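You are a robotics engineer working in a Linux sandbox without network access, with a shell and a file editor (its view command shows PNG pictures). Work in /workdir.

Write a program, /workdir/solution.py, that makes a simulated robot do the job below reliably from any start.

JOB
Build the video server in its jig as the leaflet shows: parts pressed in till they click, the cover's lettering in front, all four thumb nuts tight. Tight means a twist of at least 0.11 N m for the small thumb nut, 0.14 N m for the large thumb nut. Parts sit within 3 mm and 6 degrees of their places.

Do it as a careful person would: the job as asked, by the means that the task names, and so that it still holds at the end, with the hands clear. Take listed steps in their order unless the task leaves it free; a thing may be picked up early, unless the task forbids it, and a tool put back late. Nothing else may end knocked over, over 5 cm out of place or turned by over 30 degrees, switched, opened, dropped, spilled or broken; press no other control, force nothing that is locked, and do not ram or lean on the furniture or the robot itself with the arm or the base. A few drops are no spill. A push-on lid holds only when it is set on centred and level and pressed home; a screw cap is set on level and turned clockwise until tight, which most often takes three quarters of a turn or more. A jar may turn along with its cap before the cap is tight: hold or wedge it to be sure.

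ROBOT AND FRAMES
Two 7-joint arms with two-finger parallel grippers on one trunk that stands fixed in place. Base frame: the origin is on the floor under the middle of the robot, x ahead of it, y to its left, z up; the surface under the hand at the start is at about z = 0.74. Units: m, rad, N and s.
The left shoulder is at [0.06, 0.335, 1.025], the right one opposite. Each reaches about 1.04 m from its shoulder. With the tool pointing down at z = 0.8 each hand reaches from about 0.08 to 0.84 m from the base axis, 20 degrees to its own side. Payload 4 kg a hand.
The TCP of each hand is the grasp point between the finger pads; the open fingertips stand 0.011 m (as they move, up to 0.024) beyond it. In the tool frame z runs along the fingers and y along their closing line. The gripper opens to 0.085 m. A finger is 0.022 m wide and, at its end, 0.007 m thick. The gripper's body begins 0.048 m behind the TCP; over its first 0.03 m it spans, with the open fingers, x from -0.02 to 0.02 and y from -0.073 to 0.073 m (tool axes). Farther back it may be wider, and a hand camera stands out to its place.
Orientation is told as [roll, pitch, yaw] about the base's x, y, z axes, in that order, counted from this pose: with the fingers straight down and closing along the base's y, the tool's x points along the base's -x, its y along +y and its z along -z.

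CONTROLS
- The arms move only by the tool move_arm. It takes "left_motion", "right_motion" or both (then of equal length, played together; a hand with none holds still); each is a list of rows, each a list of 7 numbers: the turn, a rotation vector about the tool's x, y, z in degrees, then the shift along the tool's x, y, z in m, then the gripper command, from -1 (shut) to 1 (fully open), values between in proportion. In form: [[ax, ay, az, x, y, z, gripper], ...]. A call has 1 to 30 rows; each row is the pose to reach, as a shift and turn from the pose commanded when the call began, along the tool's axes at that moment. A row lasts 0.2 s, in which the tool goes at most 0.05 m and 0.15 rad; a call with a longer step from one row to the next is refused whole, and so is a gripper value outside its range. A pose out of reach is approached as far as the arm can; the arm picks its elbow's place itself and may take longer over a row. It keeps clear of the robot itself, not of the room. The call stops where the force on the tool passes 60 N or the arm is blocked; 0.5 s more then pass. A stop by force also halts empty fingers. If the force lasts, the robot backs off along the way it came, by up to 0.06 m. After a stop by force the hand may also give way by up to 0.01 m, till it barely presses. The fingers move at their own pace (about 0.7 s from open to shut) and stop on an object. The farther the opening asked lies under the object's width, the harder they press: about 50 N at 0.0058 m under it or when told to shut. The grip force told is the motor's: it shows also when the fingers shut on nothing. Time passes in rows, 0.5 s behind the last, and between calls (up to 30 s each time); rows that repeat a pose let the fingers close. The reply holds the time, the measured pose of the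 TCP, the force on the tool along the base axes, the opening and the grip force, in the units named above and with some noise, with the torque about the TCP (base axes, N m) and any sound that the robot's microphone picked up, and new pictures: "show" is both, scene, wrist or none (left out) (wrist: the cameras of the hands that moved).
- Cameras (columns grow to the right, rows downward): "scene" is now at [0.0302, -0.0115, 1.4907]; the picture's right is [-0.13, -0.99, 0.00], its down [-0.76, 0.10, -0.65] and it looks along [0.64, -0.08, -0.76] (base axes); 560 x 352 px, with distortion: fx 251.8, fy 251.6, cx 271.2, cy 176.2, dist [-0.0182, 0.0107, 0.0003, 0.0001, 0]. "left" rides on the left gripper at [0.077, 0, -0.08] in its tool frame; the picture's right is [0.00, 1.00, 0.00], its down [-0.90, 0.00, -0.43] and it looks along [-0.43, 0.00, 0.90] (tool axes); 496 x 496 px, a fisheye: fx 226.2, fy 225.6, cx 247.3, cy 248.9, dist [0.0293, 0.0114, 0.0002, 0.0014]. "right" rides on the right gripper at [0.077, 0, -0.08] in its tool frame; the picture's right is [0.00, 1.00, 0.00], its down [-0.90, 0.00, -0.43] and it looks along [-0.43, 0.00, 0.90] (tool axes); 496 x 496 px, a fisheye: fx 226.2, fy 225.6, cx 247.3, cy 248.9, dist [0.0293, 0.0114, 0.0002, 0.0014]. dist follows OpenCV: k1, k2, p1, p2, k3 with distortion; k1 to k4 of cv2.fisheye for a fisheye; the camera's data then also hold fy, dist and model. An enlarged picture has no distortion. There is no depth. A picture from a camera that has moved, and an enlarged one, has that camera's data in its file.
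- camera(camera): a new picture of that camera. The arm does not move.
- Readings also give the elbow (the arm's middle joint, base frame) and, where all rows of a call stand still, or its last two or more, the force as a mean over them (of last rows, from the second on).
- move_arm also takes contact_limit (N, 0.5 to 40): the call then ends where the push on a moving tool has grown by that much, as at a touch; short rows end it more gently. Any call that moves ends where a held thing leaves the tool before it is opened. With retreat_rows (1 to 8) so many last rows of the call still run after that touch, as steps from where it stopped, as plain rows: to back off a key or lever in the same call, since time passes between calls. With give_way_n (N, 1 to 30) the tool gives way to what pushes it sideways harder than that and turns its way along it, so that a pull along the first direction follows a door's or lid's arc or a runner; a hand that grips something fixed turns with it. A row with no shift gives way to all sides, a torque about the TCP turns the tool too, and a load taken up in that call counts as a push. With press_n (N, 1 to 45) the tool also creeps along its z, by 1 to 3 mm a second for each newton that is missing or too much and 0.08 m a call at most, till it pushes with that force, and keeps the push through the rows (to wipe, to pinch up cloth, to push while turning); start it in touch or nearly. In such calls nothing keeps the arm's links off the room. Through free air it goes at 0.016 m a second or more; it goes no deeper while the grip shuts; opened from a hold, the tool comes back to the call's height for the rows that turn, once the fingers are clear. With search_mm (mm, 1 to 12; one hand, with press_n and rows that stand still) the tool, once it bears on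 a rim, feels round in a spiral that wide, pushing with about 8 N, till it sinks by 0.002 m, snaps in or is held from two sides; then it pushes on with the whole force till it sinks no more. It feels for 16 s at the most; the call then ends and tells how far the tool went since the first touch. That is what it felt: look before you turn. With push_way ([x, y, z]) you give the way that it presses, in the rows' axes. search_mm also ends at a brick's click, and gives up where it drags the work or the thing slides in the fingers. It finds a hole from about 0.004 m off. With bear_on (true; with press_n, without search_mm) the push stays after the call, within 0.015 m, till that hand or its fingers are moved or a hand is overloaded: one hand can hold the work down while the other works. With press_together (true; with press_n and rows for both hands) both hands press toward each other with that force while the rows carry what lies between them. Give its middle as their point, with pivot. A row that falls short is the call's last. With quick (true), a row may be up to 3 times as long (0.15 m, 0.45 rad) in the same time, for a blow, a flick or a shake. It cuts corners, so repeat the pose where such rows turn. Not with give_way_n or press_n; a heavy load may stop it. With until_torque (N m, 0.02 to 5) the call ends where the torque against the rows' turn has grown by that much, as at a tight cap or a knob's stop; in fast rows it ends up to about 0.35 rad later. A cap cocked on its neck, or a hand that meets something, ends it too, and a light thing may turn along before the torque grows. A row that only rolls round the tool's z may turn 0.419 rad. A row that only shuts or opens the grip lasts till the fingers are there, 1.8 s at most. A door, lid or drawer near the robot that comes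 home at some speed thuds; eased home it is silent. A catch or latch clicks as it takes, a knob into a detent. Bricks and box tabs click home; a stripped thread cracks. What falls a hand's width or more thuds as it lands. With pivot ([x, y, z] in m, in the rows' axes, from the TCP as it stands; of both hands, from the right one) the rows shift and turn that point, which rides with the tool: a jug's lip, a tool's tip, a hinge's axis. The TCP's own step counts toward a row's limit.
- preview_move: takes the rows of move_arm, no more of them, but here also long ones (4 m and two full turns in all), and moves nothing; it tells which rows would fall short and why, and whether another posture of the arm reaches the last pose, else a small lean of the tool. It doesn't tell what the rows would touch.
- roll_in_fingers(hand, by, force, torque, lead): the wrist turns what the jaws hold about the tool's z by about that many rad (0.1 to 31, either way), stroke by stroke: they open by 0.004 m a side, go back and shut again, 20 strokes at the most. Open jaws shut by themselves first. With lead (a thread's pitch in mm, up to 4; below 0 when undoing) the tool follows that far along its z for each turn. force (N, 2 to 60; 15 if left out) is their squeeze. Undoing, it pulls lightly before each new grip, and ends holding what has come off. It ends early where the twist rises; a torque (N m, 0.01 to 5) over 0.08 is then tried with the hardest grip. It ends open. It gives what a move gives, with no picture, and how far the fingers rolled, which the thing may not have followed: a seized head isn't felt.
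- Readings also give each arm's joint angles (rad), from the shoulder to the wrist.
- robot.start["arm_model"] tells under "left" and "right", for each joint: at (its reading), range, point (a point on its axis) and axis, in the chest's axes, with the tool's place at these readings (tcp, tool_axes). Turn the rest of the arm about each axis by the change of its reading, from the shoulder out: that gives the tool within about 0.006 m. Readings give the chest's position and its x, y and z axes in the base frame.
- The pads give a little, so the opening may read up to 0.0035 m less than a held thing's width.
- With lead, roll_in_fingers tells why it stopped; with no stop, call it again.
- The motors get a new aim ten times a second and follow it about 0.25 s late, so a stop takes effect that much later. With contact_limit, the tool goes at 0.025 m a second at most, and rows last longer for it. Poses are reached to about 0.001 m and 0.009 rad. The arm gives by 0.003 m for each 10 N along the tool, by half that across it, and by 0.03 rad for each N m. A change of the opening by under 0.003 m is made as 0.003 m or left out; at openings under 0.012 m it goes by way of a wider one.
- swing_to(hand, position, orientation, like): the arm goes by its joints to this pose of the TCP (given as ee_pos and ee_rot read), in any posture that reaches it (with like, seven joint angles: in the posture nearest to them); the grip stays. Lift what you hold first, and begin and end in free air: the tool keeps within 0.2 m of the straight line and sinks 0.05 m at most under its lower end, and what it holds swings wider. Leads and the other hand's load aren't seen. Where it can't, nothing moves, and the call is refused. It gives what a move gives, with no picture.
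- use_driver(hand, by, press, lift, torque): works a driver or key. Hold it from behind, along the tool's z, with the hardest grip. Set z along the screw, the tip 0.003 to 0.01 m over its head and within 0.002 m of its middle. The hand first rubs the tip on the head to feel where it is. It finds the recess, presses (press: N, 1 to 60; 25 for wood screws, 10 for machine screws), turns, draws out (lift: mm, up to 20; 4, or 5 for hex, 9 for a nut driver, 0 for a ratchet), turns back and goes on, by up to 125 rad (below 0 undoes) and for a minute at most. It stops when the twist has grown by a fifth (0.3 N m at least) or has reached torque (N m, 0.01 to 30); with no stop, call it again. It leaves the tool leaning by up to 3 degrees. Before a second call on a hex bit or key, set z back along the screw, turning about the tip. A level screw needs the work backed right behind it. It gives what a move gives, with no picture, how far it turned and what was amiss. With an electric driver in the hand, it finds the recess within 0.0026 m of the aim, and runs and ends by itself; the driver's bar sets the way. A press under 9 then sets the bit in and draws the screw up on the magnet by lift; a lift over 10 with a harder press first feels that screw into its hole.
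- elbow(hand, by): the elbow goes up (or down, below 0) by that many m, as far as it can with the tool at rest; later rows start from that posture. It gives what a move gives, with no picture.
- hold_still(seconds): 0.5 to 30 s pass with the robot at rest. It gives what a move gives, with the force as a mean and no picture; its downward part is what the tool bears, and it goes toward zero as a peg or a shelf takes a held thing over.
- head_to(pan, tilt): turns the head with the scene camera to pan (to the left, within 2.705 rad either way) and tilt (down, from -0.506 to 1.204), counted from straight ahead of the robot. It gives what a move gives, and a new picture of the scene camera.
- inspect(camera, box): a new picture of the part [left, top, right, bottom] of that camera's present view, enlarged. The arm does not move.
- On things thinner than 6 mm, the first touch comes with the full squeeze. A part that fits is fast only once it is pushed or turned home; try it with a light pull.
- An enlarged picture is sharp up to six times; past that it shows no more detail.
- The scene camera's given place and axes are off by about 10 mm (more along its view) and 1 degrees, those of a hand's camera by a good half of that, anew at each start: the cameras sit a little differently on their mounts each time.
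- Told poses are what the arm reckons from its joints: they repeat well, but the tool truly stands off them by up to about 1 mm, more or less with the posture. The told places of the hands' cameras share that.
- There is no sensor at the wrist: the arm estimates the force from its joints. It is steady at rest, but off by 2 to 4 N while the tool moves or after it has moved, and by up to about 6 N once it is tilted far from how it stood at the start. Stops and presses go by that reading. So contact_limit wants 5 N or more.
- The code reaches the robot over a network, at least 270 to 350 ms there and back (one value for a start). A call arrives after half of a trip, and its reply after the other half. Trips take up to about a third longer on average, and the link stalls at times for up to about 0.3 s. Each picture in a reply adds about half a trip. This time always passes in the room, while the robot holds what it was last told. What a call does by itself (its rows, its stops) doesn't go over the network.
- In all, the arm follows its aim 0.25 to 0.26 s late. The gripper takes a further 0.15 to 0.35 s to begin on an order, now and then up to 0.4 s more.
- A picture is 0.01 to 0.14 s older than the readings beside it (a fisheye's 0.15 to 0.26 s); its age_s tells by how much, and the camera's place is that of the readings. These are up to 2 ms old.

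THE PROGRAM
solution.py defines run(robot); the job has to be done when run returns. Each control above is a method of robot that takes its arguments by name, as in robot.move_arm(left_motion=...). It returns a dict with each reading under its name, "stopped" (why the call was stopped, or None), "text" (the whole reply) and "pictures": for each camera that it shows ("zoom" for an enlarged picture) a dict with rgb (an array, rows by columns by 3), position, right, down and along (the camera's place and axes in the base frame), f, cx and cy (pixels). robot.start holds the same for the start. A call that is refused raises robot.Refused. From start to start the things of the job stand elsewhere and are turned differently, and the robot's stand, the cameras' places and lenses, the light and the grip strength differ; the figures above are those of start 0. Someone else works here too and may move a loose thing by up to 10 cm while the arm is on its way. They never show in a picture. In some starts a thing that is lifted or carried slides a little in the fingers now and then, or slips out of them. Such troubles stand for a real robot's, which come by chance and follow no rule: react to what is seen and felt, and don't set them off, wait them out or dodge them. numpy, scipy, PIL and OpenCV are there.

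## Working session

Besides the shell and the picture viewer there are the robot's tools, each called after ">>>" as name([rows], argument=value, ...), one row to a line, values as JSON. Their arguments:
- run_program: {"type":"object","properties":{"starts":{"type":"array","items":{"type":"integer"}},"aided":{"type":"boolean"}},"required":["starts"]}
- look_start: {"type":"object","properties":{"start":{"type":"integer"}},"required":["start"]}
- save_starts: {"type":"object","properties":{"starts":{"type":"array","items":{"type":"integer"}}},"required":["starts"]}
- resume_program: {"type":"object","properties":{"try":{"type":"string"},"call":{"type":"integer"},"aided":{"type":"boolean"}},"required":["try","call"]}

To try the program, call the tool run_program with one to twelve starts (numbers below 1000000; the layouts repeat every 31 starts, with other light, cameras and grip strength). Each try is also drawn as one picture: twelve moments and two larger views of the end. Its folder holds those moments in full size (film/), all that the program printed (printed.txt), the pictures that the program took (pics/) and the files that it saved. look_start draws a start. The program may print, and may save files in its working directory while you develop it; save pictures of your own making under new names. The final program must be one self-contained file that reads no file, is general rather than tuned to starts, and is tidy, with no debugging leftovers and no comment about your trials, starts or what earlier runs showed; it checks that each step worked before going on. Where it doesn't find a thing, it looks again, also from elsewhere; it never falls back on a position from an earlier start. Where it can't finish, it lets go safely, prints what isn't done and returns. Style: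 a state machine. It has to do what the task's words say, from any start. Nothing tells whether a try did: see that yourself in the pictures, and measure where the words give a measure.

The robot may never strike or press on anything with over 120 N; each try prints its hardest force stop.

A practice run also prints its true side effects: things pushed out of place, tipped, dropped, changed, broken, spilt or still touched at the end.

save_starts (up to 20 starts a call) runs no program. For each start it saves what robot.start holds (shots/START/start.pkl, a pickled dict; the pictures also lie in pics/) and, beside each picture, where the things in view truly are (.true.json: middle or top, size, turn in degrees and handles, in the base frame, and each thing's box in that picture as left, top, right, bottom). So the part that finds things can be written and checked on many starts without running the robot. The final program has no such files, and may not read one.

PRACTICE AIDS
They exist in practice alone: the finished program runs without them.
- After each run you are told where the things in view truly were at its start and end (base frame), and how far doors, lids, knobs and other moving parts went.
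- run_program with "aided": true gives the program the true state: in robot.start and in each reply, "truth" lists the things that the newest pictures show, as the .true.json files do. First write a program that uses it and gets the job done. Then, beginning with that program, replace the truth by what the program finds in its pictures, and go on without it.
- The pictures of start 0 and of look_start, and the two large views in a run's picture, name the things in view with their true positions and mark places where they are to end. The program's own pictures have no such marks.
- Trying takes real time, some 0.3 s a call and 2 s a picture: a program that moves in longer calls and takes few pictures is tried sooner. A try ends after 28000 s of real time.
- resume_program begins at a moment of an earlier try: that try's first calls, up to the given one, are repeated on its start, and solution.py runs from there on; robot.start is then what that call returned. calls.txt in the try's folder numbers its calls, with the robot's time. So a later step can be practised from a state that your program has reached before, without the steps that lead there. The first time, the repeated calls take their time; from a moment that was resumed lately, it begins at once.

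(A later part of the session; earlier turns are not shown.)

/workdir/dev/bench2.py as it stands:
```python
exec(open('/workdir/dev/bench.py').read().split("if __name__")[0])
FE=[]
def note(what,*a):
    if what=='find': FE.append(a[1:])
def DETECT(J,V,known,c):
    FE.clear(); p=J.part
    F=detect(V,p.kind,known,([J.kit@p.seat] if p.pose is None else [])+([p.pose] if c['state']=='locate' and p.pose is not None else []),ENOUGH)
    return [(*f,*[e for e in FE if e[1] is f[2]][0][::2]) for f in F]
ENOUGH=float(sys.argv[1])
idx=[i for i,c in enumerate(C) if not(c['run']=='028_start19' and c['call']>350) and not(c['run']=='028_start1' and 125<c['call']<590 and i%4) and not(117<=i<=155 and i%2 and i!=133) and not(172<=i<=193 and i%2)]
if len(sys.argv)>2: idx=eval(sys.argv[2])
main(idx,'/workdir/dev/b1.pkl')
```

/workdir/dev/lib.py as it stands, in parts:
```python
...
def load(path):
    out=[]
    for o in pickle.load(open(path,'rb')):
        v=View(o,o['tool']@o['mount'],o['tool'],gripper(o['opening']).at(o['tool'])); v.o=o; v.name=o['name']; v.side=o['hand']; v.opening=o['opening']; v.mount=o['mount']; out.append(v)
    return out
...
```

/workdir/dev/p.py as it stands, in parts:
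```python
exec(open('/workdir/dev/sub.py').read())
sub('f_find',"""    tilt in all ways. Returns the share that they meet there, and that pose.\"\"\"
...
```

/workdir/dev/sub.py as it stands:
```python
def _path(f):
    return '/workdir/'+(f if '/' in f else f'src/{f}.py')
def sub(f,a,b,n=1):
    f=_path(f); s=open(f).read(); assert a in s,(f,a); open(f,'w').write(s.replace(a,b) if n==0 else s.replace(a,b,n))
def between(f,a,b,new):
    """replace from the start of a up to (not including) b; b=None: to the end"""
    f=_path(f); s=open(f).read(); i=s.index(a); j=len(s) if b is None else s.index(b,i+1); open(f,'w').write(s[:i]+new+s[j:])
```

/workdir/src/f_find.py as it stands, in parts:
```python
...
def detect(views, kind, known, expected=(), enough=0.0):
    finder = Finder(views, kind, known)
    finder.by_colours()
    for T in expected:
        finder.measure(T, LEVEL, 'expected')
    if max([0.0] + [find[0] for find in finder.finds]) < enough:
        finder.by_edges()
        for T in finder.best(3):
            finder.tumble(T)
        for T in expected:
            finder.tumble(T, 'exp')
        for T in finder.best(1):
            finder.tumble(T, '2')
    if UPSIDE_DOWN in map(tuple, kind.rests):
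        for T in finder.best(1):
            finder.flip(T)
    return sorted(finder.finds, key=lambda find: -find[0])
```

```bash
cd /workdir && export OMP_NUM_THREADS=1 OPENBLAS_NUM_THREADS=1; python - <<'E'
exec(open('/workdir/dev/sub.py').read())
sub('f_find',"    if max([0.0] + [find[0] for find in finder.finds]) < enough:","    merit, share, _ = max(finder.finds, key=lambda find: find[0], default=(0, 0, None))\n    if enough and (merit < enough or share < 0.7):")
E
(python dev/bench2.py 0.9 > dev/b1.txt 2>&1 &) ; cat > dev/t.py <<'E'
import pickle,numpy as np
np.set_printoptions(precision=1,suppress=True)
R=pickle.load(open('/workdir/dev/b1_quick.pkl','rb'))
for i,vis,some,F,dt in R:
    if i in (46,205,206,207,195,194,72,47,152,130,222):
        print(i)
        for f,r in F[:4]: print('   ',r,round(f[0],2),round(f[2][2,2],2),f[3],{k:np.round(v,2).tolist() for k,v in f[4].items()})
E
python dev/t.py
```

```text
46Traceback (most recent call last):
  File "/workdir/dev/t.py", line 7, in <module>
    for f,r in F[:4]: print('   ',r,round(f[0],2),round(f[2][2,2],2),f[3],{k:np.round(v,2).tolist() for k,v in f[4].items()})
                                                                             ~~~~~~~~^^^^^
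    return _wrapfunc(a, 'round', decimals=decimals, out=out)
    return _wrapit(obj, method, *args, **kwds)
    result = getattr(arr, method)(*args, **kwds)
numpy._core._exceptions._UFuncOutputCastingError: Cannot cast ufunc 'multiply' output from dtype('float64') to dtype('bool') with casting rule 'same_kind'
```

```bash
cd /workdir && sed -i 's/np.round(v,2)/np.round(np.array(v,float),2)/' dev/t.py && python dev/t.py | sed "s/'//g"
```

```text
46
    False 1.13 1.0 colour {share: 0.78, edges: 6.94, colour: 0.31, habit: 0.12, loose: 0.0, new: [7.61, 1.89, 2.39]}
    True 1.08 -1.0 colour {share: 0.8, edges: 8.52, colour: 0.34, habit: 0.0, loose: 0.0, new: [9.4, 2.04, 2.95]}
    True 1.03 -1.0 flip {share: 0.81, edges: 8.21, colour: 0.32, habit: 0.0, loose: 1.0, new: [9.34, 1.9, 2.91]}
    False 0.91 -0.0 colour {share: 0.53, edges: 4.71, colour: 0.47, habit: 0.0, loose: 0.0, new: [7.47, 6.21, 3.26]}
47
    True 1.01 -1.0 colour {share: 0.76, edges: 3.6, colour: 0.3, habit: 0.0, loose: 0.0, new: [5.74, 3.29, 2.59]}
    False 0.9 1.0 expected {share: 0.54, edges: 2.39, colour: 0.33, habit: 0.12, loose: 0.0, new: [4.47, 5.74, 3.28]}
    False 0.89 1.0 colour {share: 0.52, edges: 2.5, colour: 0.34, habit: 0.12, loose: 0.0, new: [3.69, 6.57, 3.28]}
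    False 0.87 0.96 flip {share: 0.55, edges: 3.03, colour: 0.34, habit: 0.1, loose: 1.0, new: [4.48, 5.53, 3.0]}
72
    True 0.57 1.0 colour {share: 0.63, edges: 0.26, colour: 0.0, habit: 0.12, loose: 1.0, new: [2.31, 4.27, 0.48]}
    False 0.57 1.0 colour {share: 0.58, edges: 0.34, colour: -0.07, habit: 0.12, loose: 0.0, new: [1.75, 6.67, 0.5]}
    False 0.37 1.0 expected {share: 0.56, edges: -0.51, colour: -0.22, habit: 0.12, loose: 0.0, new: [0.97, 2.15, 0.08]}
    False 0.0 -0.12 colour {share: 0.27, edges: 0.87, colour: -0.72, habit: 0.0, loose: 1.0, new: [2.62, 7.44, 0.87]}
130
    False 0.52 -0.0 colour {share: 0.88, edges: 0.2, colour: -0.52, habit: 0.0, loose: 0.0, new: [0.0, 0.43, 0.0]}
    False 0.45 0.29 colour {share: 0.91, edges: 0.02, colour: -0.58, habit: 0.0, loose: 1.0, new: [0.0, 0.25, 0.0]}
    False -0.19 0.98 colour {share: 0.0, edges: 0.01, colour: -0.55, habit: 0.11, loose: 1.0, new: [0.13, 0.32, 0.02]}
    False -0.24 0.99 colour {share: 0.0, edges: 0.0, colour: -0.67, habit: 0.11, loose: 1.0, new: [0.0, 0.0, 0.0]}
152
    False 0.55 1.0 colour {share: 0.59, edges: 0.45, colour: -0.18, habit: 0.12, loose: 0.0, new: [0.59, 0.72, 0.15]}
    False 0.42 1.0 colour {share: 0.4, edges: 0.98, colour: -0.29, habit: 0.12, loose: 0.0, new: [0.88, 2.41, 0.34]}
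    False 0.42 0.99 colour {share: 0.46, edges: 0.51, colour: -0.14, habit: 0.12, loose: 1.0, new: [0.94, 1.73, 0.35]}
    False 0.36 0.99 colour {share: 0.42, edges: 0.48, colour: -0.21, habit: 0.12, loose: 1.0, new: [0.65, 2.18, 0.25]}
194
    True 1.01 1.0 expected {share: 0.86, edges: 8.01, colour: -0.16, habit: 0.12, loose: 0.0, new: [28.06, 6.6, 18.87]}
    False 0.78 -1.0 flip {share: 0.92, edges: 0.62, colour: 0.02, habit: 0.0, loose: 1.0, new: [2.18, 0.79, 0.97]}
    False 0.72 0.0 colour {share: 0.56, edges: 4.19, colour: -0.05, habit: 0.0, loose: 0.0, new: [12.24, 8.11, 12.45]}
    False 0.67 -0.0 colour {share: 0.52, edges: 3.16, colour: -0.06, habit: 0.0, loose: 0.0, new: [11.81, 9.97, 13.37]}
195
    True 0.94 1.0 colour {share: 0.69, edges: 12.35, colour: -0.01, habit: 0.12, loose: 0.0, new: [34.05, 17.13, 32.81]}
    False 0.75 -1.0 colour {share: 0.64, edges: 4.56, colour: -0.13, habit: 0.0, loose: 0.0, new: [10.55, 6.15, 6.69]}
    False 0.68 -0.99 flip {share: 0.6, edges: 3.96, colour: -0.08, habit: 0.0, loose: 1.0, new: [7.72, 8.64, 6.18]}
    False 0.5 0.0 colour {share: 0.33, edges: 3.06, colour: -0.09, habit: 0.0, loose: 0.0, new: [10.18, 24.53, 19.31]}
205
    False 1.18 -1.0 colour {share: 0.9, edges: 2.95, colour: 0.59, habit: 0.0, loose: 1.0, new: [4.94, 0.96, 2.25]}
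    True 1.17 1.0 colour {share: 0.75, edges: 6.17, colour: 0.6, habit: 0.12, loose: 1.0, new: [12.11, 4.28, 6.96]}
    True 1.17 1.0 flip {share: 0.75, edges: 6.23, colour: 0.6, habit: 0.12, loose: 1.0, new: [12.05, 4.23, 6.92]}
    False 0.93 1.0 expected {share: 0.46, edges: 2.84, colour: 0.53, habit: 0.12, loose: 0.0, new: [7.49, 9.26, 6.31]}
206
    True 1.17 1.0 colour {share: 0.74, edges: 6.4, colour: 0.6, habit: 0.12, loose: 1.0, new: [12.48, 3.85, 7.61]}
    False 1.12 -1.0 colour {share: 0.82, edges: 2.94, colour: 0.6, habit: 0.0, loose: 1.0, new: [4.59, 1.17, 2.28]}
    False 1.12 -1.0 flip {share: 0.82, edges: 2.91, colour: 0.6, habit: 0.0, loose: 1.0, new: [4.64, 1.17, 2.31]}
    False 0.99 1.0 expected {share: 0.57, edges: 3.24, colour: 0.43, habit: 0.12, loose: 0.0, new: [8.92, 8.03, 7.02]}
207
    True 1.23 1.0 colour {share: 0.81, edges: 6.87, colour: 0.64, habit: 0.12, loose: 1.0, new: [14.31, 3.28, 7.76]}
    True 1.23 1.0 expected {share: 0.74, edges: 6.15, colour: 0.62, habit: 0.12, loose: 0.0, new: [13.46, 4.62, 7.71]}
    False 1.21 -1.0 colour {share: 0.92, edges: 3.34, colour: 0.63, habit: 0.0, loose: 1.0, new: [5.77, 0.66, 2.66]}
    False 1.21 -1.0 flip {share: 0.92, edges: 3.33, colour: 0.63, habit: 0.0, loose: 1.0, new: [5.75, 0.65, 2.65]}
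222
    False 0.44 0.0 colour {share: 0.49, edges: 0.32, colour: 0.0, habit: 0.0, loose: 0.0, new: [0.85, 1.31, 0.32]}
    False 0.42 0.05 colour {share: 0.53, edges: 0.19, colour: 0.04, habit: 0.0, loose: 1.0, new: [0.34, 0.41, 0.14]}
    False 0.04 1.0 colour {share: 0.2, edges: -0.5, colour: -0.31, habit: 0.12, loose: 0.0, new: [0.82, 4.42, 0.11]}
    False -0.04 1.0 colour {share: 0.13, edges: -0.71, colour: -0.19, habit: 0.12, loose: 1.0, new: [1.11, 8.15, 0.39]}
```

```bash
cd /workdir && grep -v '# cost' runs/030_start2/log.txt | sed -n '/^\[1118 /,/^\[1143 /p;/^\[1171 /,/^\[1205 /p;/^\[1692 /,/^\[1696 /p;/^\[1606 /,/^\[1630 /p;/^\[1765 /,/^\[1789 /p' | grep -v '==' | cut -c1-200
```

```text
[1118 2376s] # recognise memory module 0.92/0.68 0.92/0.68 0.72/0.61 err [ 0.19 -0.88  0.55] tilt 90/90
[1118 2376s] # plan memory module right tool [15.77  0.   34.32] z [-0.5   0.   -0.87] y [ 0. -1. -0.] w 68.0  [-42.   21.   11.6] tilts [60, 30]
[1122 2414s] # pregrasp memory module 0.67 [ 0.18 -0.02  0.03 -0.02 -0.09  0.04] err [ 0.37 -0.9   0.57] tilt 90/90
[1124 2418s] # gripped memory module 0.068 0.068 40.6
[1129 2430s] # in hand memory module 0.68 [ 0.45  0.11  0.37  0.08 -0.4  -0.15] err [-0.2  -0.06 -0.34] tilt 0/0
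[1129 2430s] # server 0.54 [ 0.09 -0.4  -0.    0.    0.   -0.17]
[1131 2434s]     move_arm {'contact_limit': 7} stopped in row 7 (right hand): CONTACT 
[1131 2434s] # down memory module [ 0.2  -0.05  6.51  0.04 -0.08  0.11] F [ 1.9 -0.4  1.3] w 0.068
[1132 2451s]     move_arm {'press_n': 12, 'push_way': [0.63, -0.11, 0.77], 'search_mm': 4.0}  {'the right tool went since the first touch': [-0.0077, -0.0001, -0.0035]}
[1132 2451s] # searched memory module [-7.7  -0.15  2.51  0.19 -1.46  0.65] F [1.68 0.46 9.58] w 0.068
[1134 2454s] # pressed 14 [-0.4   0.   -0.4   0.06 -0.92 -0.08] F [-1.44 -1.19 11.96] w 0.068
[1135 2456s] # pressed 24 [-0.8   0.1  -0.9   0.16 -1.6  -0.02] F [-3.34 -1.88 22.96] w 0.068
[1136 2458s] # pressed 34 [-2.8   0.1  -3.    0.4  -2.12 -0.1 ] F [-6.17 -3.38 33.46] w 0.068
[1137 2460s] # pressed 40.6 [-10.2   -0.9  -28.6   -0.43  -0.75  -0.21] F [-8.57  1.17 25.31] w 0.068
[1138 2461s] # pressed 0 [-10.2   -0.9  -28.5   -0.43  -0.75  -0.21] F [0.9 0.2 2.4] w 0.068
[1142 2465s] # check memory module 0.28 [ 0.14 -0.81 -0.8   1.86  0.32 -1.01] err [18.25 -0.74 17.5 ] tilt 2/119
[1142 2465s] !! TROUBLE the memory module does not seem to be in its place
[1145 2473s] # server 0.65 [ 0.22  0.09 -0.    0.    0.    0.01]
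[1151 2482s] # recognise memory module 0.85/0.78 0.72/0.73 0.66/0.62 err [ 1.34 -0.88 -2.03] tilt 104/119
[1151 2482s] # plan memory module right tool [16.29  0.   24.96] z [-0.99  0.    0.13] y [0. 1. 0.] w 68.0 aside [-147.47   13.     -6.47] tilts [7, 8]
[1154 2505s] # pregrasp memory module 0.57 [-0.8   0.17  0.16  0.   -0.13 -0.17] err [ 0.55 -0.66 -1.91] tilt 105/119
[1156 2510s] # gripped memory module 0.068 0.068 40.6
[1161 2521s] # in hand memory module 0.61 [ 0.28  0.11 -0.57  0.   -0.49  0.07] err [ 0.41 -0.48 -2.24] tilt 90/104
[1163 2525s]     move_arm {'contact_limit': 7} stopped in row 8 (right hand): CONTACT 
[1163 2525s] # down memory module [-0.23  0.33  1.34 -0.17 -0.11 -0.15] F [ 0.5 -0.6 -0.2] w 0.068
[1171 2540s] # recognise memory module 0.98/0.76 0.97/0.76 0.72/0.64 err [-0.19 -0.28  0.15] tilt 90/90
[1171 2540s] # recognise memory module 0.98/0.76 0.97/0.76 0.72/0.64 err [-0.19 -0.28  0.15] tilt 90/90
[1171 2540s] # plan memory module right tool [15.77  0.   26.32] z [-0.5   0.   -0.87] y [ 0. -1. -0.] w 68.0  [-42.   21.   11.6] tilts [60, 30]
[1171 2540s] # plan memory module right tool [15.77  0.   26.32] z [-0.5   0.   -0.87] y [ 0. -1. -0.] w 68.0  [-42.   21.   11.6] tilts [60, 30]
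[1174 2571s] # pregrasp memory module 0.71 [0.06 0.23 0.02 0.1  0.04 0.04] err [-0.12 -0.04  0.15] tilt 90/90
[1174 2571s] # pregrasp memory module 0.71 [0.06 0.23 0.02 0.1  0.04 0.04] err [-0.12 -0.04  0.15] tilt 90/90
[1176 2576s] # gripped memory module 0.068 0.068 37.5
[1176 2576s] # gripped memory module 0.068 0.068 37.5
[1180 2582s] # in hand memory module 0.67 [-0.02  0.2   0.26  0.   -0.29 -0.03] err [ 0.57 -0.49  0.32] tilt 0/1
[1180 2582s] # in hand memory module 0.67 [-0.02  0.2   0.26  0.   -0.29 -0.03] err [ 0.57 -0.49  0.32] tilt 0/1
[1180 2582s] # server 0.55 [ 1.11 -0.28 -0.   -0.    0.    0.02]
[1180 2582s] # server 0.55 [ 1.11 -0.28 -0.   -0.    0.    0.02]
[1184 2589s]     move_arm {'contact_limit': 7} stopped in row 7 (right hand): CONTACT 
[1184 2589s]     move_arm {'contact_limit': 7} stopped in row 7 (right hand): CONTACT 
[1184 2589s] # down memory module [ 0.35  0.    6.34  0.36 -0.38 -0.28] F [1.9 0.1 1.7] w 0.068
[1184 2589s] # down memory module [ 0.35  0.    6.34  0.36 -0.38 -0.28] F [1.9 0.1 1.7] w 0.068
[1185 2606s]     move_arm {'press_n': 12, 'push_way': [0.64, -0.11, 0.76], 'search_mm': 4.0}  {'the right tool went since the first touch': [-0.0053, -0.0005, -0.0018]}
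[1185 2606s]     move_arm {'press_n': 12, 'push_way': [0.64, -0.11, 0.76], 'search_mm': 4.0}  {'the right tool went since the first touch': [-0.0053, -0.0005, -0.0018]}
[1185 2606s] # searched memory module [-5.05 -0.6   4.34  0.81 -0.09  1.35] F [1.59 0.16 9.86] w 0.068
[1185 2606s] # searched memory module [-5.05 -0.6   4.34  0.81 -0.09  1.35] F [1.59 0.16 9.86] w 0.068
[1187 2609s] # pressed 14 [-0.3   0.   -0.4   0.21 -0.63 -0.23] F [-0.97 -1.34 12.15] w 0.068
[1187 2609s] # pressed 14 [-0.3   0.   -0.4   0.21 -0.63 -0.23] F [-0.97 -1.34 12.15] w 0.068
[1188 2611s] # pressed 24 [-0.4  -0.2  -1.5   0.47 -1.2  -0.08] F [-2.46 -2.66 23.14] w 0.068
[1188 2611s] # pressed 24 [-0.4  -0.2  -1.5   0.47 -1.2  -0.08] F [-2.46 -2.66 23.14] w 0.068
[1189 2613s] # pressed 36.8 [-0.3   0.1  -4.6   0.91 -1.99 -0.45] F [-3.35 -3.41 34.29] w 0.068
[1189 2613s] # pressed 36.8 [-0.3   0.1  -4.6   0.91 -1.99 -0.45] F [-3.35 -3.41 34.29] w 0.068
[1190 2614s] # pressed 0 [-0.3   0.1  -4.6   0.91 -1.82 -0.45] F [ 0.3 -0.4  3.8] w 0.068
[1190 2614s] # pressed 0 [-0.3   0.1  -4.6   0.91 -1.82 -0.45] F [ 0.3 -0.4  3.8] w 0.068
[1194 2618s] # check memory module 0.8 [-1.1   0.28  2.59  0.84 -2.54 -0.12] err [ 2.57 -0.59 -2.12] tilt 3/9
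[1194 2618s] # check memory module 0.8 [-1.1   0.28  2.59  0.84 -2.54 -0.12] err [ 2.57 -0.59 -2.12] tilt 3/9
[1197 2624s]     move_arm {'contact_limit': 6} stopped in row 6 (right hand): CONTACT 
[1197 2624s]     move_arm {'contact_limit': 6} stopped in row 6 (right hand): CONTACT 
[1197 2624s] # down memory module [ 0.73  0.49  1.58 -0.11 -0.    0.06] F [ 0.9 -0.3  2.8] w 0.0
[1197 2624s] # down memory module [ 0.73  0.49  1.58 -0.11 -0.    0.06] F [ 0.9 -0.3  2.8] w 0.0
[1198 2626s] # pressed 15 [-0.3  -0.2  -0.4   0.23 -0.4  -0.06] F [-0.11 -1.09 12.77] w 0.0
[1198 2626s] # pressed 15 [-0.3  -0.2  -0.4   0.23 -0.4  -0.06] F [-0.11 -1.09 12.77] w 0.0
[1199 2628s] # pressed 27 [ 0.8   0.   -1.4   0.46 -0.8  -0.05] F [-0.53 -1.07 24.23] w 0.0
[1199 2628s] # pressed 27 [ 0.8   0.   -1.4   0.46 -0.8  -0.05] F [-0.53 -1.07 24.23] w 0.0
[1200 2630s]     move_arm {'press_n': 37, 'push_way': [0.18, -0.11, 0.98]}  {'heard': 'snap'}
[1200 2630s]     move_arm {'press_n': 37, 'push_way': [0.18, -0.11, 0.98]}  {'heard': 'snap'}
[1200 2630s] # pressed 37 [ 1.9   0.2  -4.8   0.8  -1.32 -0.16] F [ 0.17 -1.2  33.2 ] w 0.0
[1200 2630s] # pressed 37 [ 1.9   0.2  -4.8   0.8  -1.32 -0.16] F [ 0.17 -1.2  33.2 ] w 0.0
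[1201 2631s] # pressed 0 [ 1.8   0.1  -4.2   0.92 -1.32 -0.05] F [ 0.2 -0.3  2.1] w 0.0
[1201 2631s] # pressed 0 [ 1.8   0.1  -4.2   0.92 -1.32 -0.05] F [ 0.2 -0.3  2.1] w 0.0
[1204 2633s] # check memory module 0.79 [-0.69  0.28 -1.18 -0.71 -0.39  0.11] err [ 0.78 -0.13 -1.89] tilt 3/4
[1204 2633s] # check memory module 0.79 [-0.69  0.28 -1.18 -0.71 -0.39  0.11] err [ 0.78 -0.13 -1.89] tilt 3/4
[1210 2645s] # recognise heat sink 1.16/0.85 0.74/0.61 0.40/0.29 err [ 0.32 -0.51  0.41] tilt 0/0
[1210 2645s] # recognise heat sink 1.16/0.85 0.74/0.61 0.40/0.29 err [ 0.32 -0.51  0.41] tilt 0/0
[1210 2645s] # plan heat sink right tool [-16.     0.    33.02] z [ 0.  0. -1.] y [0. 1. 0.] w 40.0  [-4.  35.  13.5] tilts [0, 0]
[1210 2645s] # plan heat sink right tool [-16.     0.    33.02] z [ 0.  0. -1.] y [0. 1. 0.] w 40.0  [-4.  35.  13.5] tilts [0, 0]
[1213 2655s] # pregrasp heat sink 0.78 [-0.27  0.39 -0.04 -0.02  0.01  0.  ] err [ 0.06 -0.12  0.37] tilt 0/0
[1213 2655s] # pregrasp heat sink 0.78 [-0.27  0.39 -0.04 -0.02  0.01  0.  ] err [ 0.06 -0.12  0.37] tilt 0/0
[1215 2660s] # gripped heat sink 0.04 0.04 40.5
[1215 2660s] # gripped heat sink 0.04 0.04 40.5
[1217 2663s] # FORCED DROP heat sink row 1 of 8 at [133.97 -89.16  82.61]
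[1217 2663s] # FORCED DROP heat sink row 1 of 8 at [133.97 -89.16  82.61]
[1225 2677s] # LANDED heat sink [111.43 -79.71  12.35] tilt 0 yaw -96.0
[1225 2677s] # LANDED heat sink [111.43 -79.71  12.35] tilt 0 yaw -96.0
[1231 2685s] # recognise heat sink 1.15/0.82 0.84/0.63 0.76/0.57 err [-0.44 -0.61  0.86] tilt 0/0
[1231 2685s] # recognise heat sink 1.15/0.82 0.84/0.63 0.76/0.57 err [-0.44 -0.61  0.86] tilt 0/0
[1237 2699s] # recognise heat sink 1.13/0.80 1.13/0.80 0.71/0.57 err [-0.27 -0.93  0.47] tilt 0/0
[1237 2699s] # recognise heat sink 1.13/0.80 1.13/0.80 0.71/0.57 err [-0.27 -0.93  0.47] tilt 0/0
[1237 2699s] # plan heat sink right tool [-16.     0.    33.02] z [ 0.  0. -1.] y [0. 1. 0.] w 40.0  [-4.  35.  13.5] tilts [0, 0]
[1237 2699s] # plan heat sink right tool [-16.     0.    33.02] z [ 0.  0. -1.] y [0. 1. 0.] w 40.0  [-4.  35.  13.5] tilts [0, 0]
[1240 2711s] # pregrasp heat sink 0.77 [-0.12  0.18 -0.05 -0.03  0.    0.02] err [-0.4  -0.74  0.42] tilt 0/0
[1240 2711s] # pregrasp heat sink 0.77 [-0.12  0.18 -0.05 -0.03  0.    0.02] err [-0.4  -0.74  0.42] tilt 0/0
[1242 2716s] # gripped heat sink 0.04 0.04 40.5
[1242 2716s] # gripped heat sink 0.04 0.04 40.5
[1245 2722s] # FORCED DROP heat sink row 6 of 8 at [-4.01 35.02 82.5 ]
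[1245 2722s] # FORCED DROP heat sink row 6 of 8 at [-4.01 35.02 82.5 ]
[1253 2735s] # LANDED heat sink [-6.3  35.57 27.29] tilt 0 yaw -90.0
[1253 2735s] # LANDED heat sink [-6.3  35.57 27.29] tilt 0 yaw -90.0
[1268 2763s] # recognise heat sink 0.22/0.22 -0.00/0.00 -0.05/0.00 err [ 67.4  155.69   1.73] tilt 90/0
[1268 2763s] # recognise heat sink 0.22/0.22 -0.00/0.00 -0.05/0.00 err [ 67.4  155.69   1.73] tilt 90/0
[1274 2782s] # recognise heat sink 0.12/0.00 0.11/0.00 0.11/0.00 err [ 68.11 124.36 -14.76] tilt 0/0
[1274 2782s] # recognise heat sink 0.12/0.00 0.11/0.00 0.11/0.00 err [ 68.11 124.36 -14.76] tilt 0/0
[1281 2799s] # recognise heat sink 0.48/0.49 0.14/0.02 0.12/0.00 err [25.85 -3.48  8.06] tilt 103/0
[1281 2799s] # recognise heat sink 0.48/0.49 0.14/0.02 0.12/0.00 err [25.85 -3.48  8.06] tilt 103/0
[1287 2818s] # recognise heat sink 0.28/0.01 0.27/0.02 0.25/0.04 err [-107.48  -27.99  -22.77] tilt 0/0
[1287 2818s] # recognise heat sink 0.28/0.01 0.27/0.02 0.25/0.04 err [-107.48  -27.99  -22.77] tilt 0/0
[1293 2831s] # recognise heat sink 0.62/0.63 0.55/0.43 0.50/0.38 err [11.78 58.86 30.42] tilt 90/0
[1293 2831s] # recognise heat sink 0.62/0.63 0.55/0.43 0.50/0.38 err [11.78 58.86 30.42] tilt 90/0
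[1299 2844s] # recognise heat sink 0.59/0.54 0.56/0.56 0.30/0.33 err [  4.51 -37.31   2.46] tilt 6/0
[1299 2844s] # recognise heat sink 0.59/0.54 0.56/0.56 0.30/0.33 err [  4.51 -37.31   2.46] tilt 6/0
[1299 2844s] !! TROUBLE the heat sink is not where it was
[1299 2844s] !! TROUBLE the heat sink is not where it was
[1303 2856s] # server 0.61 [-1.72  0.69  0.    0.   -0.    0.18]
[1303 2856s] # server 0.61 [-1.72  0.69  0.    0.   -0.    0.18]
[1310 2869s] # recognise heat sink 0.32/0.31 0.27/0.14 0.25/0.14 err [ 99.73 201.26  77.3 ] tilt 90/0
[1310 2869s] # recognise heat sink 0.32/0.31 0.27/0.14 0.25/0.14 err [ 99.73 201.26  77.3 ] tilt 90/0
[1311 2878s]     off left 5 [ 0.75 -2.05 -0.37  0.08 -0.01 -0.12] F [-0.7  0.8  0.3] w 0.0829 0.0
[1311 2878s]     off left 5 [ 0.75 -2.05 -0.37  0.08 -0.01 -0.12] F [-0.7  0.8  0.3] w 0.0829 0.0
[1316 2883s] # recognise heat sink 0.14/0.03 0.12/0.00 0.03/0.01 err [151.72  85.68  69.44] tilt 0/0
[1316 2883s] # recognise heat sink 0.14/0.03 0.12/0.00 0.03/0.01 err [151.72  85.68  69.44] tilt 0/0
[1323 2904s] # recognise heat sink 0.32/0.22 0.12/0.00 0.07/0.00 err [ 70.68 118.87  -5.78] tilt 0/0
[1323 2904s] # recognise heat sink 0.32/0.22 0.12/0.00 0.07/0.00 err [ 70.68 118.87  -5.78] tilt 0/0
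[1330 2922s] # recognise heat sink 0.14/0.20 0.06/0.09 0.04/0.08 err [ 78.83 137.96  74.99] tilt 88/0
[1330 2922s] # recognise heat sink 0.14/0.20 0.06/0.09 0.04/0.08 err [ 78.83 137.96  74.99] tilt 88/0
[1336 2937s] # recognise heat sink 0.37/0.01 0.37/0.01 0.32/0.04 err [-110.4   -52.9   -22.73] tilt 0/0
[1336 2937s] # recognise heat sink 0.37/0.01 0.37/0.01 0.32/0.04 err [-110.4   -52.9   -22.73] tilt 0/0
[1342 2951s] # recognise heat sink 0.12/0.16 0.10/0.18 0.08/0.10 err [ 76.48 113.89  -7.22] tilt 90/0
[1342 2951s] # recognise heat sink 0.12/0.16 0.10/0.18 0.08/0.10 err [ 76.48 113.89  -7.22] tilt 90/0
[1349 2970s] # recognise heat sink 0.33/0.33 0.12/0.00 0.11/0.00 err [158.7   26.57  -7.33] tilt 90/0
[1349 2970s] # recognise heat sink 0.33/0.33 0.12/0.00 0.11/0.00 err [158.7   26.57  -7.33] tilt 90/0
[1356 2985s] # recognise heat sink 0.43/0.44 0.23/0.24 0.12/0.00 err [ 48.67 146.68 -14.63] tilt 175/0
[1356 2985s] # recognise heat sink 0.43/0.44 0.23/0.24 0.12/0.00 err [ 48.67 146.68 -14.63] tilt 175/0
[1363 2998s] # recognise heat sink 0.24/0.11 0.20/0.01 0.18/0.03 err [-94.1  -36.91 -14.69] tilt 90/0
[1363 2998s] # recognise heat sink 0.24/0.11 0.20/0.01 0.18/0.03 err [-94.1  -36.91 -14.69] tilt 90/0
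[1369 3009s] # recognise heat sink 0.15/0.15 0.14/0.17 0.10/0.18 err [ 143.   -197.14   15.01] tilt 0/0
[1369 3009s] # recognise heat sink 0.15/0.15 0.14/0.17 0.10/0.18 err [ 143.   -197.14   15.01] tilt 0/0
[1376 3022s] # recognise heat sink 0.37/0.00 0.34/0.00 0.28/0.00 err [-177.11  135.25  -22.73] tilt 0/0
[1376 3022s] # recognise heat sink 0.37/0.00 0.34/0.00 0.28/0.00 err [-177.11  135.25  -22.73] tilt 0/0
[1382 3036s] # recognise heat sink 0.13/0.01 0.13/0.01 0.06/0.00 err [-101.62  306.83  -22.66] tilt 0/0
[1382 3036s] # recognise heat sink 0.13/0.01 0.13/0.01 0.06/0.00 err [-101.62  306.83  -22.66] tilt 0/0
[1388 3047s] # recognise heat sink 0.57/0.58 0.44/0.46 0.43/0.43 err [147.4  297.9   76.58] tilt 90/0
[1388 3047s] # recognise heat sink 0.57/0.58 0.44/0.46 0.43/0.43 err [147.4  297.9   76.58] tilt 90/0
[1395 3062s] # recognise heat sink 0.11/0.00 0.11/0.00 -0.00/0.00 err [-117.27 -269.34  -22.88] tilt 0/0
[1395 3062s] # recognise heat sink 0.11/0.00 0.11/0.00 -0.00/0.00 err [-117.27 -269.34  -22.88] tilt 0/0
[1401 3071s] # recognise heat sink 0.33/0.39 0.14/0.16 0.09/0.09 err [ 252.   -267.56  -13.9 ] tilt 179/0
[1401 3071s] # recognise heat sink 0.33/0.39 0.14/0.16 0.09/0.09 err [ 252.   -267.56  -13.9 ] tilt 179/0
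[1407 3087s] # recognise heat sink 0.22/0.00 0.22/0.00 0.18/0.00 err [-151.38 -199.54  -22.84] tilt 0/0
[1407 3087s] # recognise heat sink 0.22/0.00 0.22/0.00 0.18/0.00 err [-151.38 -199.54  -22.84] tilt 0/0
[1413 3101s] # recognise heat sink 0.12/0.00 0.12/0.00 0.00/0.00 err [  92.09 -387.36   55.76] tilt 0/0
[1413 3101s] # recognise heat sink 0.12/0.00 0.12/0.00 0.00/0.00 err [  92.09 -387.36   55.76] tilt 0/0
[1419 3116s] # recognise heat sink 0.46/0.35 0.30/0.29 0.22/0.22 err [ 194.84 -355.37   55.78] tilt 0/0
[1419 3116s] # recognise heat sink 0.46/0.35 0.30/0.29 0.22/0.22 err [ 194.84 -355.37   55.78] tilt 0/0
[1419 3116s] !! TROUBLE the heat sink is nowhere to be seen
[1419 3116s] !! TROUBLE the heat sink is nowhere to be seen
[1422 3127s] # server 0.6 [ 0.41 -0.11 -0.    0.   -0.    0.04]
[1422 3127s] # server 0.6 [ 0.41 -0.11 -0.    0.   -0.    0.04]
< truncated lines 156-1342 >
...ognise large thumb nut 0.84/0.58 0.69/0.54 0.69/0.54 err [ 9.03 -6.29 32.9 ] tilt 0/0
[2273 4915s] # recognise large thumb nut 0.84/0.58 0.69/0.54 0.69/0.54 err [ 9.03 -6.29 32.9 ] tilt 0/0
[2273 4915s] # recognise large thumb nut 0.84/0.58 0.69/0.54 0.69/0.54 err [ 9.03 -6.29 32.9 ] tilt 0/0
[2273 4915s] # recognise large thumb nut 0.84/0.58 0.69/0.54 0.69/0.54 err [ 9.03 -6.29 32.9 ] tilt 0/0
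[2273 4915s] # plan large thumb nut NONE
[2273 4915s] # plan large thumb nut NONE
[2273 4915s] # plan large thumb nut NONE
[2273 4915s] # plan large thumb nut NONE
[2273 4915s] # plan large thumb nut NONE
[2273 4915s] !! TROUBLE there is no way to hold the large thumb nut
[2273 4915s] !! TROUBLE there is no way to hold the large thumb nut
[2273 4915s] !! TROUBLE there is no way to hold the large thumb nut
[2273 4915s] !! TROUBLE there is no way to hold the large thumb nut
[2273 4915s] !! TROUBLE there is no way to hold the large thumb nut
[2276 4922s] # server slid 0.0 0.0 [-13.16  -5.76  -0.    -0.    -0.   -23.86]
[2276 4922s] # server slid 0.0 0.0 [-13.16  -5.76  -0.    -0.    -0.   -23.86]
[2276 4922s] # server slid 0.0 0.0 [-13.16  -5.76  -0.    -0.    -0.   -23.86]
[2276 4922s] # server slid 0.0 0.0 [-13.16  -5.76  -0.    -0.    -0.   -23.86]
[2276 4922s] # server slid 0.0 0.0 [-13.16  -5.76  -0.    -0.    -0.   -23.86]
[2276 4922s] # server 0.0 [ 0. -0.  0. -0. -0. -0.]
[2276 4922s] # server 0.0 [ 0. -0.  0. -0. -0. -0.]
[2276 4922s] # server 0.0 [ 0. -0.  0. -0. -0. -0.]
[2276 4922s] # server 0.0 [ 0. -0.  0. -0. -0. -0.]
[2276 4922s] # server 0.0 [ 0. -0.  0. -0. -0. -0.]
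[2282 4932s] # recognise large thumb nut 1.00/0.84 0.90/0.86 0.87/0.83 err [14.8  -0.08 32.97] tilt 0/0
[2282 4932s] # recognise large thumb nut 1.00/0.84 0.90/0.86 0.87/0.83 err [14.8  -0.08 32.97] tilt 0/0
[2282 4932s] # recognise large thumb nut 1.00/0.84 0.90/0.86 0.87/0.83 err [14.8  -0.08 32.97] tilt 0/0
[2282 4932s] # recognise large thumb nut 1.00/0.84 0.90/0.86 0.87/0.83 err [14.8  -0.08 32.97] tilt 0/0
[2282 4932s] # recognise large thumb nut 1.00/0.84 0.90/0.86 0.87/0.83 err [14.8  -0.08 32.97] tilt 0/0
[2282 4932s] # plan large thumb nut NONE
[2282 4932s] # plan large thumb nut NONE
[2282 4932s] # plan large thumb nut NONE
[2282 4932s] # plan large thumb nut NONE
[2282 4932s] # plan large thumb nut NONE
[2282 4932s] !! TROUBLE there is no way to hold the large thumb nut
[2282 4932s] !! TROUBLE there is no way to hold the large thumb nut
[2282 4932s] !! TROUBLE there is no way to hold the large thumb nut
[2282 4932s] !! TROUBLE there is no way to hold the large thumb nut
[2282 4932s] !! TROUBLE there is no way to hold the large thumb nut
[2285 4938s] # server slid 0.0 0.0 [-13.16  -5.76  -0.    -0.    -0.   -23.86]
[2285 4938s] # server slid 0.0 0.0 [-13.16  -5.76  -0.    -0.    -0.   -23.86]
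[2285 4938s] # server slid 0.0 0.0 [-13.16  -5.76  -0.    -0.    -0.   -23.86]
[2285 4938s] # server slid 0.0 0.0 [-13.16  -5.76  -0.    -0.    -0.   -23.86]
[2285 4938s] # server slid 0.0 0.0 [-13.16  -5.76  -0.    -0.    -0.   -23.86]
[2285 4938s] # server 0.0 [ 0. -0.  0. -0. -0. -0.]
[2285 4938s] # server 0.0 [ 0. -0.  0. -0. -0. -0.]
[2285 4938s] # server 0.0 [ 0. -0.  0. -0. -0. -0.]
[2285 4938s] # server 0.0 [ 0. -0.  0. -0. -0. -0.]
[2285 4938s] # server 0.0 [ 0. -0.  0. -0. -0. -0.]
[2285 4938s] # GAVE UP large thumb nut
[2285 4938s] # GAVE UP large thumb nut
[2285 4938s] # GAVE UP large thumb nut
[2285 4938s] # GAVE UP large thumb nut
[2285 4938s] # GAVE UP large thumb nut
[2291 4948s] # recognise large thumb nut 0.62/0.49 0.43/0.21 0.39/0.32 err [-24.37 135.56 115.74] tilt 0/0
[2291 4948s] # recognise large thumb nut 0.62/0.49 0.43/0.21 0.39/0.32 err [-24.37 135.56 115.74] tilt 0/0
[2291 4948s] # recognise large thumb nut 0.62/0.49 0.43/0.21 0.39/0.32 err [-24.37 135.56 115.74] tilt 0/0
[2291 4948s] # recognise large thumb nut 0.62/0.49 0.43/0.21 0.39/0.32 err [-24.37 135.56 115.74] tilt 0/0
[2291 4948s] # recognise large thumb nut 0.62/0.49 0.43/0.21 0.39/0.32 err [-24.37 135.56 115.74] tilt 0/0
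[2291 4948s] # plan large thumb nut NONE
[2291 4948s] # plan large thumb nut NONE
[2291 4948s] # plan large thumb nut NONE
[2291 4948s] # plan large thumb nut NONE
[2291 4948s] # plan large thumb nut NONE
[2291 4948s] !! TROUBLE there is no way to hold the large thumb nut
[2291 4948s] !! TROUBLE there is no way to hold the large thumb nut
[2291 4948s] !! TROUBLE there is no way to hold the large thumb nut
[2291 4948s] !! TROUBLE there is no way to hold the large thumb nut
[2291 4948s] !! TROUBLE there is no way to hold the large thumb nut
[2294 4955s] # server slid 0.0 0.0 [-13.21  -5.76  -0.    -0.    -0.   -23.86]
[2294 4955s] # server slid 0.0 0.0 [-13.21  -5.76  -0.    -0.    -0.   -23.86]
[2294 4955s] # server slid 0.0 0.0 [-13.21  -5.76  -0.    -0.    -0.   -23.86]
[2294 4955s] # server slid 0.0 0.0 [-13.21  -5.76  -0.    -0.    -0.   -23.86]
[2294 4955s] # server slid 0.0 0.0 [-13.21  -5.76  -0.    -0.    -0.   -23.86]
[2294 4955s] # server 0.0 [ 0. -0.  0. -0. -0. -0.]
[2294 4955s] # server 0.0 [ 0. -0.  0. -0. -0. -0.]
[2294 4955s] # server 0.0 [ 0. -0.  0. -0. -0. -0.]
[2294 4955s] # server 0.0 [ 0. -0.  0. -0. -0. -0.]
[2294 4955s] # server 0.0 [ 0. -0.  0. -0. -0. -0.]
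[2300 4965s] # recognise large thumb nut 0.42/0.00 0.39/0.10 0.36/0.24 err [-66.88 123.11 115.74] tilt 0/0
[2300 4965s] # recognise large thumb nut 0.42/0.00 0.39/0.10 0.36/0.24 err [-66.88 123.11 115.74] tilt 0/0
[2300 4965s] # recognise large thumb nut 0.42/0.00 0.39/0.10 0.36/0.24 err [-66.88 123.11 115.74] tilt 0/0
[2300 4965s] # recognise large thumb nut 0.42/0.00 0.39/0.10 0.36/0.24 err [-66.88 123.11 115.74] tilt 0/0
[2300 4965s] # recognise large thumb nut 0.42/0.00 0.39/0.10 0.36/0.24 err [-66.88 123.11 115.74] tilt 0/0
[2300 4965s] !! TROUBLE the large thumb nut is not where it was
[2300 4965s] !! TROUBLE the large thumb nut is not where it was
[2300 4965s] !! TROUBLE the large thumb nut is not where it was
[2300 4965s] !! TROUBLE the large thumb nut is not where it was
[2300 4965s] !! TROUBLE the large thumb nut is not where it was
[2303 4970s] # server slid 0.0 0.0 [-13.21  -5.76  -0.    -0.    -0.   -23.86]
[2303 4970s] # server slid 0.0 0.0 [-13.21  -5.76  -0.    -0.    -0.   -23.86]
[2303 4970s] # server slid 0.0 0.0 [-13.21  -5.76  -0.    -0.    -0.   -23.86]
[2303 4970s] # server slid 0.0 0.0 [-13.21  -5.76  -0.    -0.    -0.   -23.86]
[2303 4970s] # server slid 0.0 0.0 [-13.21  -5.76  -0.    -0.    -0.   -23.86]
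[2303 4970s] # server 0.0 [ 0. -0.  0. -0. -0. -0.]
[2303 4970s] # server 0.0 [ 0. -0.  0. -0. -0. -0.]
[2303 4970s] # server 0.0 [ 0. -0.  0. -0. -0. -0.]
[2303 4970s] # server 0.0 [ 0. -0.  0. -0. -0. -0.]
[2303 4970s] # server 0.0 [ 0. -0.  0. -0. -0. -0.]
[2309 4978s] # recognise large thumb nut 0.50/0.29 0.42/0.30 0.42/0.34 err [-16.28 211.25 115.07] tilt 0/0
[2309 4978s] # recognise large thumb nut 0.50/0.29 0.42/0.30 0.42/0.34 err [-16.28 211.25 115.07] tilt 0/0
[2309 4978s] # recognise large thumb nut 0.50/0.29 0.42/0.30 0.42/0.34 err [-16.28 211.25 115.07] tilt 0/0
[2309 4978s] # recognise large thumb nut 0.50/0.29 0.42/0.30 0.42/0.34 err [-16.28 211.25 115.07] tilt 0/0
[2309 4978s] # recognise large thumb nut 0.50/0.29 0.42/0.30 0.42/0.34 err [-16.28 211.25 115.07] tilt 0/0
[2315 4988s] # recognise large thumb nut 0.81/0.57 0.75/0.51 0.60/0.26 err [-40.38 246.81 119.64] tilt 90/0
[2315 4988s] # recognise large thumb nut 0.81/0.57 0.75/0.51 0.60/0.26 err [-40.38 246.81 119.64] tilt 90/0
[2315 4988s] # recognise large thumb nut 0.81/0.57 0.75/0.51 0.60/0.26 err [-40.38 246.81 119.64] tilt 90/0
[2315 4988s] # recognise large thumb nut 0.81/0.57 0.75/0.51 0.60/0.26 err [-40.38 246.81 119.64] tilt 90/0
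[2315 4988s] # recognise large thumb nut 0.81/0.57 0.75/0.51 0.60/0.26 err [-40.38 246.81 119.64] tilt 90/0
[2322 5004s] # recognise large thumb nut 0.62/0.48 0.51/0.41 0.50/0.32 err [-93.55 253.34 115.89] tilt 0/0
[2322 5004s] # recognise large thumb nut 0.62/0.48 0.51/0.41 0.50/0.32 err [-93.55 253.34 115.89] tilt 0/0
[2322 5004s] # recognise large thumb nut 0.62/0.48 0.51/0.41 0.50/0.32 err [-93.55 253.34 115.89] tilt 0/0
[2322 5004s] # recognise large thumb nut 0.62/0.48 0.51/0.41 0.50/0.32 err [-93.55 253.34 115.89] tilt 0/0
[2322 5004s] # recognise large thumb nut 0.62/0.48 0.51/0.41 0.50/0.32 err [-93.55 253.34 115.89] tilt 0/0
[2322 5004s] # plan large thumb nut NONE
[2322 5004s] # plan large thumb nut NONE
[2322 5004s] # plan large thumb nut NONE
[2322 5004s] # plan large thumb nut NONE
[2322 5004s] # plan large thumb nut NONE
[2322 5004s] !! TROUBLE there is no way to hold the large thumb nut
[2322 5004s] !! TROUBLE there is no way to hold the large thumb nut
[2322 5004s] !! TROUBLE there is no way to hold the large thumb nut
[2322 5004s] !! TROUBLE there is no way to hold the large thumb nut
[2322 5004s] !! TROUBLE there is no way to hold the large thumb nut
[2326 5015s] # server slid 0.0 0.0 [-13.21  -5.76  -0.    -0.    -0.   -23.86]
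[2326 5015s] # server slid 0.0 0.0 [-13.21  -5.76  -0.    -0.    -0.   -23.86]
[2326 5015s] # server slid 0.0 0.0 [-13.21  -5.76  -0.    -0.    -0.   -23.86]
[2326 5015s] # server slid 0.0 0.0 [-13.21  -5.76  -0.    -0.    -0.   -23.86]
[2326 5015s] # server slid 0.0 0.0 [-13.21  -5.76  -0.    -0.    -0.   -23.86]
[2326 5015s] # server 0.0 [ 0. -0.  0. -0. -0. -0.]
[2326 5015s] # server 0.0 [ 0. -0.  0. -0. -0. -0.]
[2326 5015s] # server 0.0 [ 0. -0.  0. -0. -0. -0.]
[2326 5015s] # server 0.0 [ 0. -0.  0. -0. -0. -0.]
[2326 5015s] # server 0.0 [ 0. -0.  0. -0. -0. -0.]
[2328 5021s]     off left 9 [-0.5   0.47 -3.48  0.19  0.48  0.02] F [-0.9  0.   1.8] w 0.0576 0.1
[2328 5021s]     off left 9 [-0.5   0.47 -3.48  0.19  0.48  0.02] F [-0.9  0.   1.8] w 0.0576 0.1
[2328 5021s]     off left 9 [-0.5   0.47 -3.48  0.19  0.48  0.02] F [-0.9  0.   1.8] w 0.0576 0.1
[2328 5021s]     off left 9 [-0.5   0.47 -3.48  0.19  0.48  0.02] F [-0.9  0.   1.8] w 0.0576 0.1
[2328 5021s]     off left 9 [-0.5   0.47 -3.48  0.19  0.48  0.02] F [-0.9  0.   1.8] w 0.0576 0.1
[2333 5028s] # recognise large thumb nut 0.80/0.91 0.47/0.61 0.40/0.33 err [-93.82 168.98  37.94] tilt 99/0
[2333 5028s] # recognise large thumb nut 0.80/0.91 0.47/0.61 0.40/0.33 err [-93.82 168.98  37.94] tilt 99/0
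[2333 5028s] # recognise large thumb nut 0.80/0.91 0.47/0.61 0.40/0.33 err [-93.82 168.98  37.94] tilt 99/0
[2333 5028s] # recognise large thumb nut 0.80/0.91 0.47/0.61 0.40/0.33 err [-93.82 168.98  37.94] tilt 99/0
[2333 5028s] # recognise large thumb nut 0.80/0.91 0.47/0.61 0.40/0.33 err [-93.82 168.98  37.94] tilt 99/0
[2333 5028s] # plan large thumb nut NONE
[2333 5028s] # plan large thumb nut NONE
[2333 5028s] # plan large thumb nut NONE
[2333 5028s] # plan large thumb nut NONE
[2333 5028s] # plan large thumb nut NONE
[2333 5028s] !! TROUBLE there is no way to hold the large thumb nut
[2333 5028s] !! TROUBLE there is no way to hold the large thumb nut
[2333 5028s] !! TROUBLE there is no way to hold the large thumb nut
[2333 5028s] !! TROUBLE there is no way to hold the large thumb nut
[2333 5028s] !! TROUBLE there is no way to hold the large thumb nut
[2337 5038s] # server slid 0.0 0.0 [-13.21  -5.76  -0.    -0.    -0.   -23.86]
[2337 5038s] # server slid 0.0 0.0 [-13.21  -5.76  -0.    -0.    -0.   -23.86]
[2337 5038s] # server slid 0.0 0.0 [-13.21  -5.76  -0.    -0.    -0.   -23.86]
[2337 5038s] # server slid 0.0 0.0 [-13.21  -5.76  -0.    -0.    -0.   -23.86]
[2337 5038s] # server slid 0.0 0.0 [-13.21  -5.76  -0.    -0.    -0.   -23.86]
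[2337 5038s] # server 0.0 [ 0. -0.  0. -0. -0. -0.]
[2337 5038s] # server 0.0 [ 0. -0.  0. -0. -0. -0.]
[2337 5038s] # server 0.0 [ 0. -0.  0. -0. -0. -0.]
[2337 5038s] # server 0.0 [ 0. -0.  0. -0. -0. -0.]
[2337 5038s] # server 0.0 [ 0. -0.  0. -0. -0. -0.]
[2341 5045s]     off right 4 [ 0.29 -2.15  1.93  0.29 -0.14  0.04] F [1.6 1.3 4.4] w 0.0272 0.1
[2341 5045s]     off right 4 [ 0.29 -2.15  1.93  0.29 -0.14  0.04] F [1.6 1.3 4.4] w 0.0272 0.1
[2341 5045s]     off right 4 [ 0.29 -2.15  1.93  0.29 -0.14  0.04] F [1.6 1.3 4.4] w 0.0272 0.1
[2341 5045s]     off right 4 [ 0.29 -2.15  1.93  0.29 -0.14  0.04] F [1.6 1.3 4.4] w 0.0272 0.1
[2341 5045s]     off right 4 [ 0.29 -2.15  1.93  0.29 -0.14  0.04] F [1.6 1.3 4.4] w 0.0272 0.1
[2355 5068s]     off right 12 [-0.63  2.34 -2.09 -0.29  0.22  0.09] F [1.2 0.5 2.6] w 0.0272 0.0
[2355 5068s]     off right 12 [-0.63  2.34 -2.09 -0.29  0.22  0.09] F [1.2 0.5 2.6] w 0.0272 0.0
[2355 5068s]     off right 12 [-0.63  2.34 -2.09 -0.29  0.22  0.09] F [1.2 0.5 2.6] w 0.0272 0.0
[2355 5068s]     off right 12 [-0.63  2.34 -2.09 -0.29  0.22  0.09] F [1.2 0.5 2.6] w 0.0272 0.0
[2355 5068s]     off right 12 [-0.63  2.34 -2.09 -0.29  0.22  0.09] F [1.2 0.5 2.6] w 0.0272 0.0
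[2359 5077s]     off left 11 [ 0.5  -0.23  2.29  0.19 -0.15  0.01] F [-1.   0.1  1.3] w 0.0576 0.1
[2359 5077s]     off left 11 [ 0.5  -0.23  2.29  0.19 -0.15  0.01] F [-1.   0.1  1.3] w 0.0576 0.1
[2359 5077s]     off left 11 [ 0.5  -0.23  2.29  0.19 -0.15  0.01] F [-1.   0.1  1.3] w 0.0576 0.1
[2359 5077s]     off left 11 [ 0.5  -0.23  2.29  0.19 -0.15  0.01] F [-1.   0.1  1.3] w 0.0576 0.1
[2359 5077s]     off left 11 [ 0.5  -0.23  2.29  0.19 -0.15  0.01] F [-1.   0.1  1.3] w 0.0576 0.1
[2371 5094s] # recognise large thumb nut 0.60/0.48 0.56/0.57 0.56/0.73 err [-108.47  112.32  115.73] tilt 0/0
[2371 5094s] # recognise large thumb nut 0.60/0.48 0.56/0.57 0.56/0.73 err [-108.47  112.32  115.73] tilt 0/0
[2371 5094s] # recognise large thumb nut 0.60/0.48 0.56/0.57 0.56/0.73 err [-108.47  112.32  115.73] tilt 0/0
[2371 5094s] # recognise large thumb nut 0.60/0.48 0.56/0.57 0.56/0.73 err [-108.47  112.32  115.73] tilt 0/0
[2371 5094s] # recognise large thumb nut 0.60/0.48 0.56/0.57 0.56/0.73 err [-108.47  112.32  115.73] tilt 0/0
[2371 5094s] !! TROUBLE the large thumb nut is not where it was
[2371 5094s] !! TROUBLE the large thumb nut is not where it was
[2371 5094s] !! TROUBLE the large thumb nut is not where it was
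[2371 5094s] !! TROUBLE the large thumb nut is not where it was
[2371 5094s] !! TROUBLE the large thumb nut is not where it was
[2374 5100s] # server slid 0.0 0.0 [-13.21  -5.76  -0.    -0.    -0.   -23.86]
[2374 5100s] # server slid 0.0 0.0 [-13.21  -5.76  -0.    -0.    -0.   -23.86]
[2374 5100s] # server slid 0.0 0.0 [-13.21  -5.76  -0.    -0.    -0.   -23.86]
[2374 5100s] # server slid 0.0 0.0 [-13.21  -5.76  -0.    -0.    -0.   -23.86]
[2374 5100s] # server slid 0.0 0.0 [-13.21  -5.76  -0.    -0.    -0.   -23.86]
[2374 5100s] # server 0.0 [ 0. -0.  0. -0. -0. -0.]
[2374 5100s] # server 0.0 [ 0. -0.  0. -0. -0. -0.]
[2374 5100s] # server 0.0 [ 0. -0.  0. -0. -0. -0.]
[2374 5100s] # server 0.0 [ 0. -0.  0. -0. -0. -0.]
[2374 5100s] # server 0.0 [ 0. -0.  0. -0. -0. -0.]
[2374 5100s] # GAVE UP large thumb nut
[2374 5100s] # GAVE UP large thumb nut
[2374 5100s] # GAVE UP large thumb nut
[2374 5100s] # GAVE UP large thumb nut
[2374 5100s] # GAVE UP large thumb nut
```

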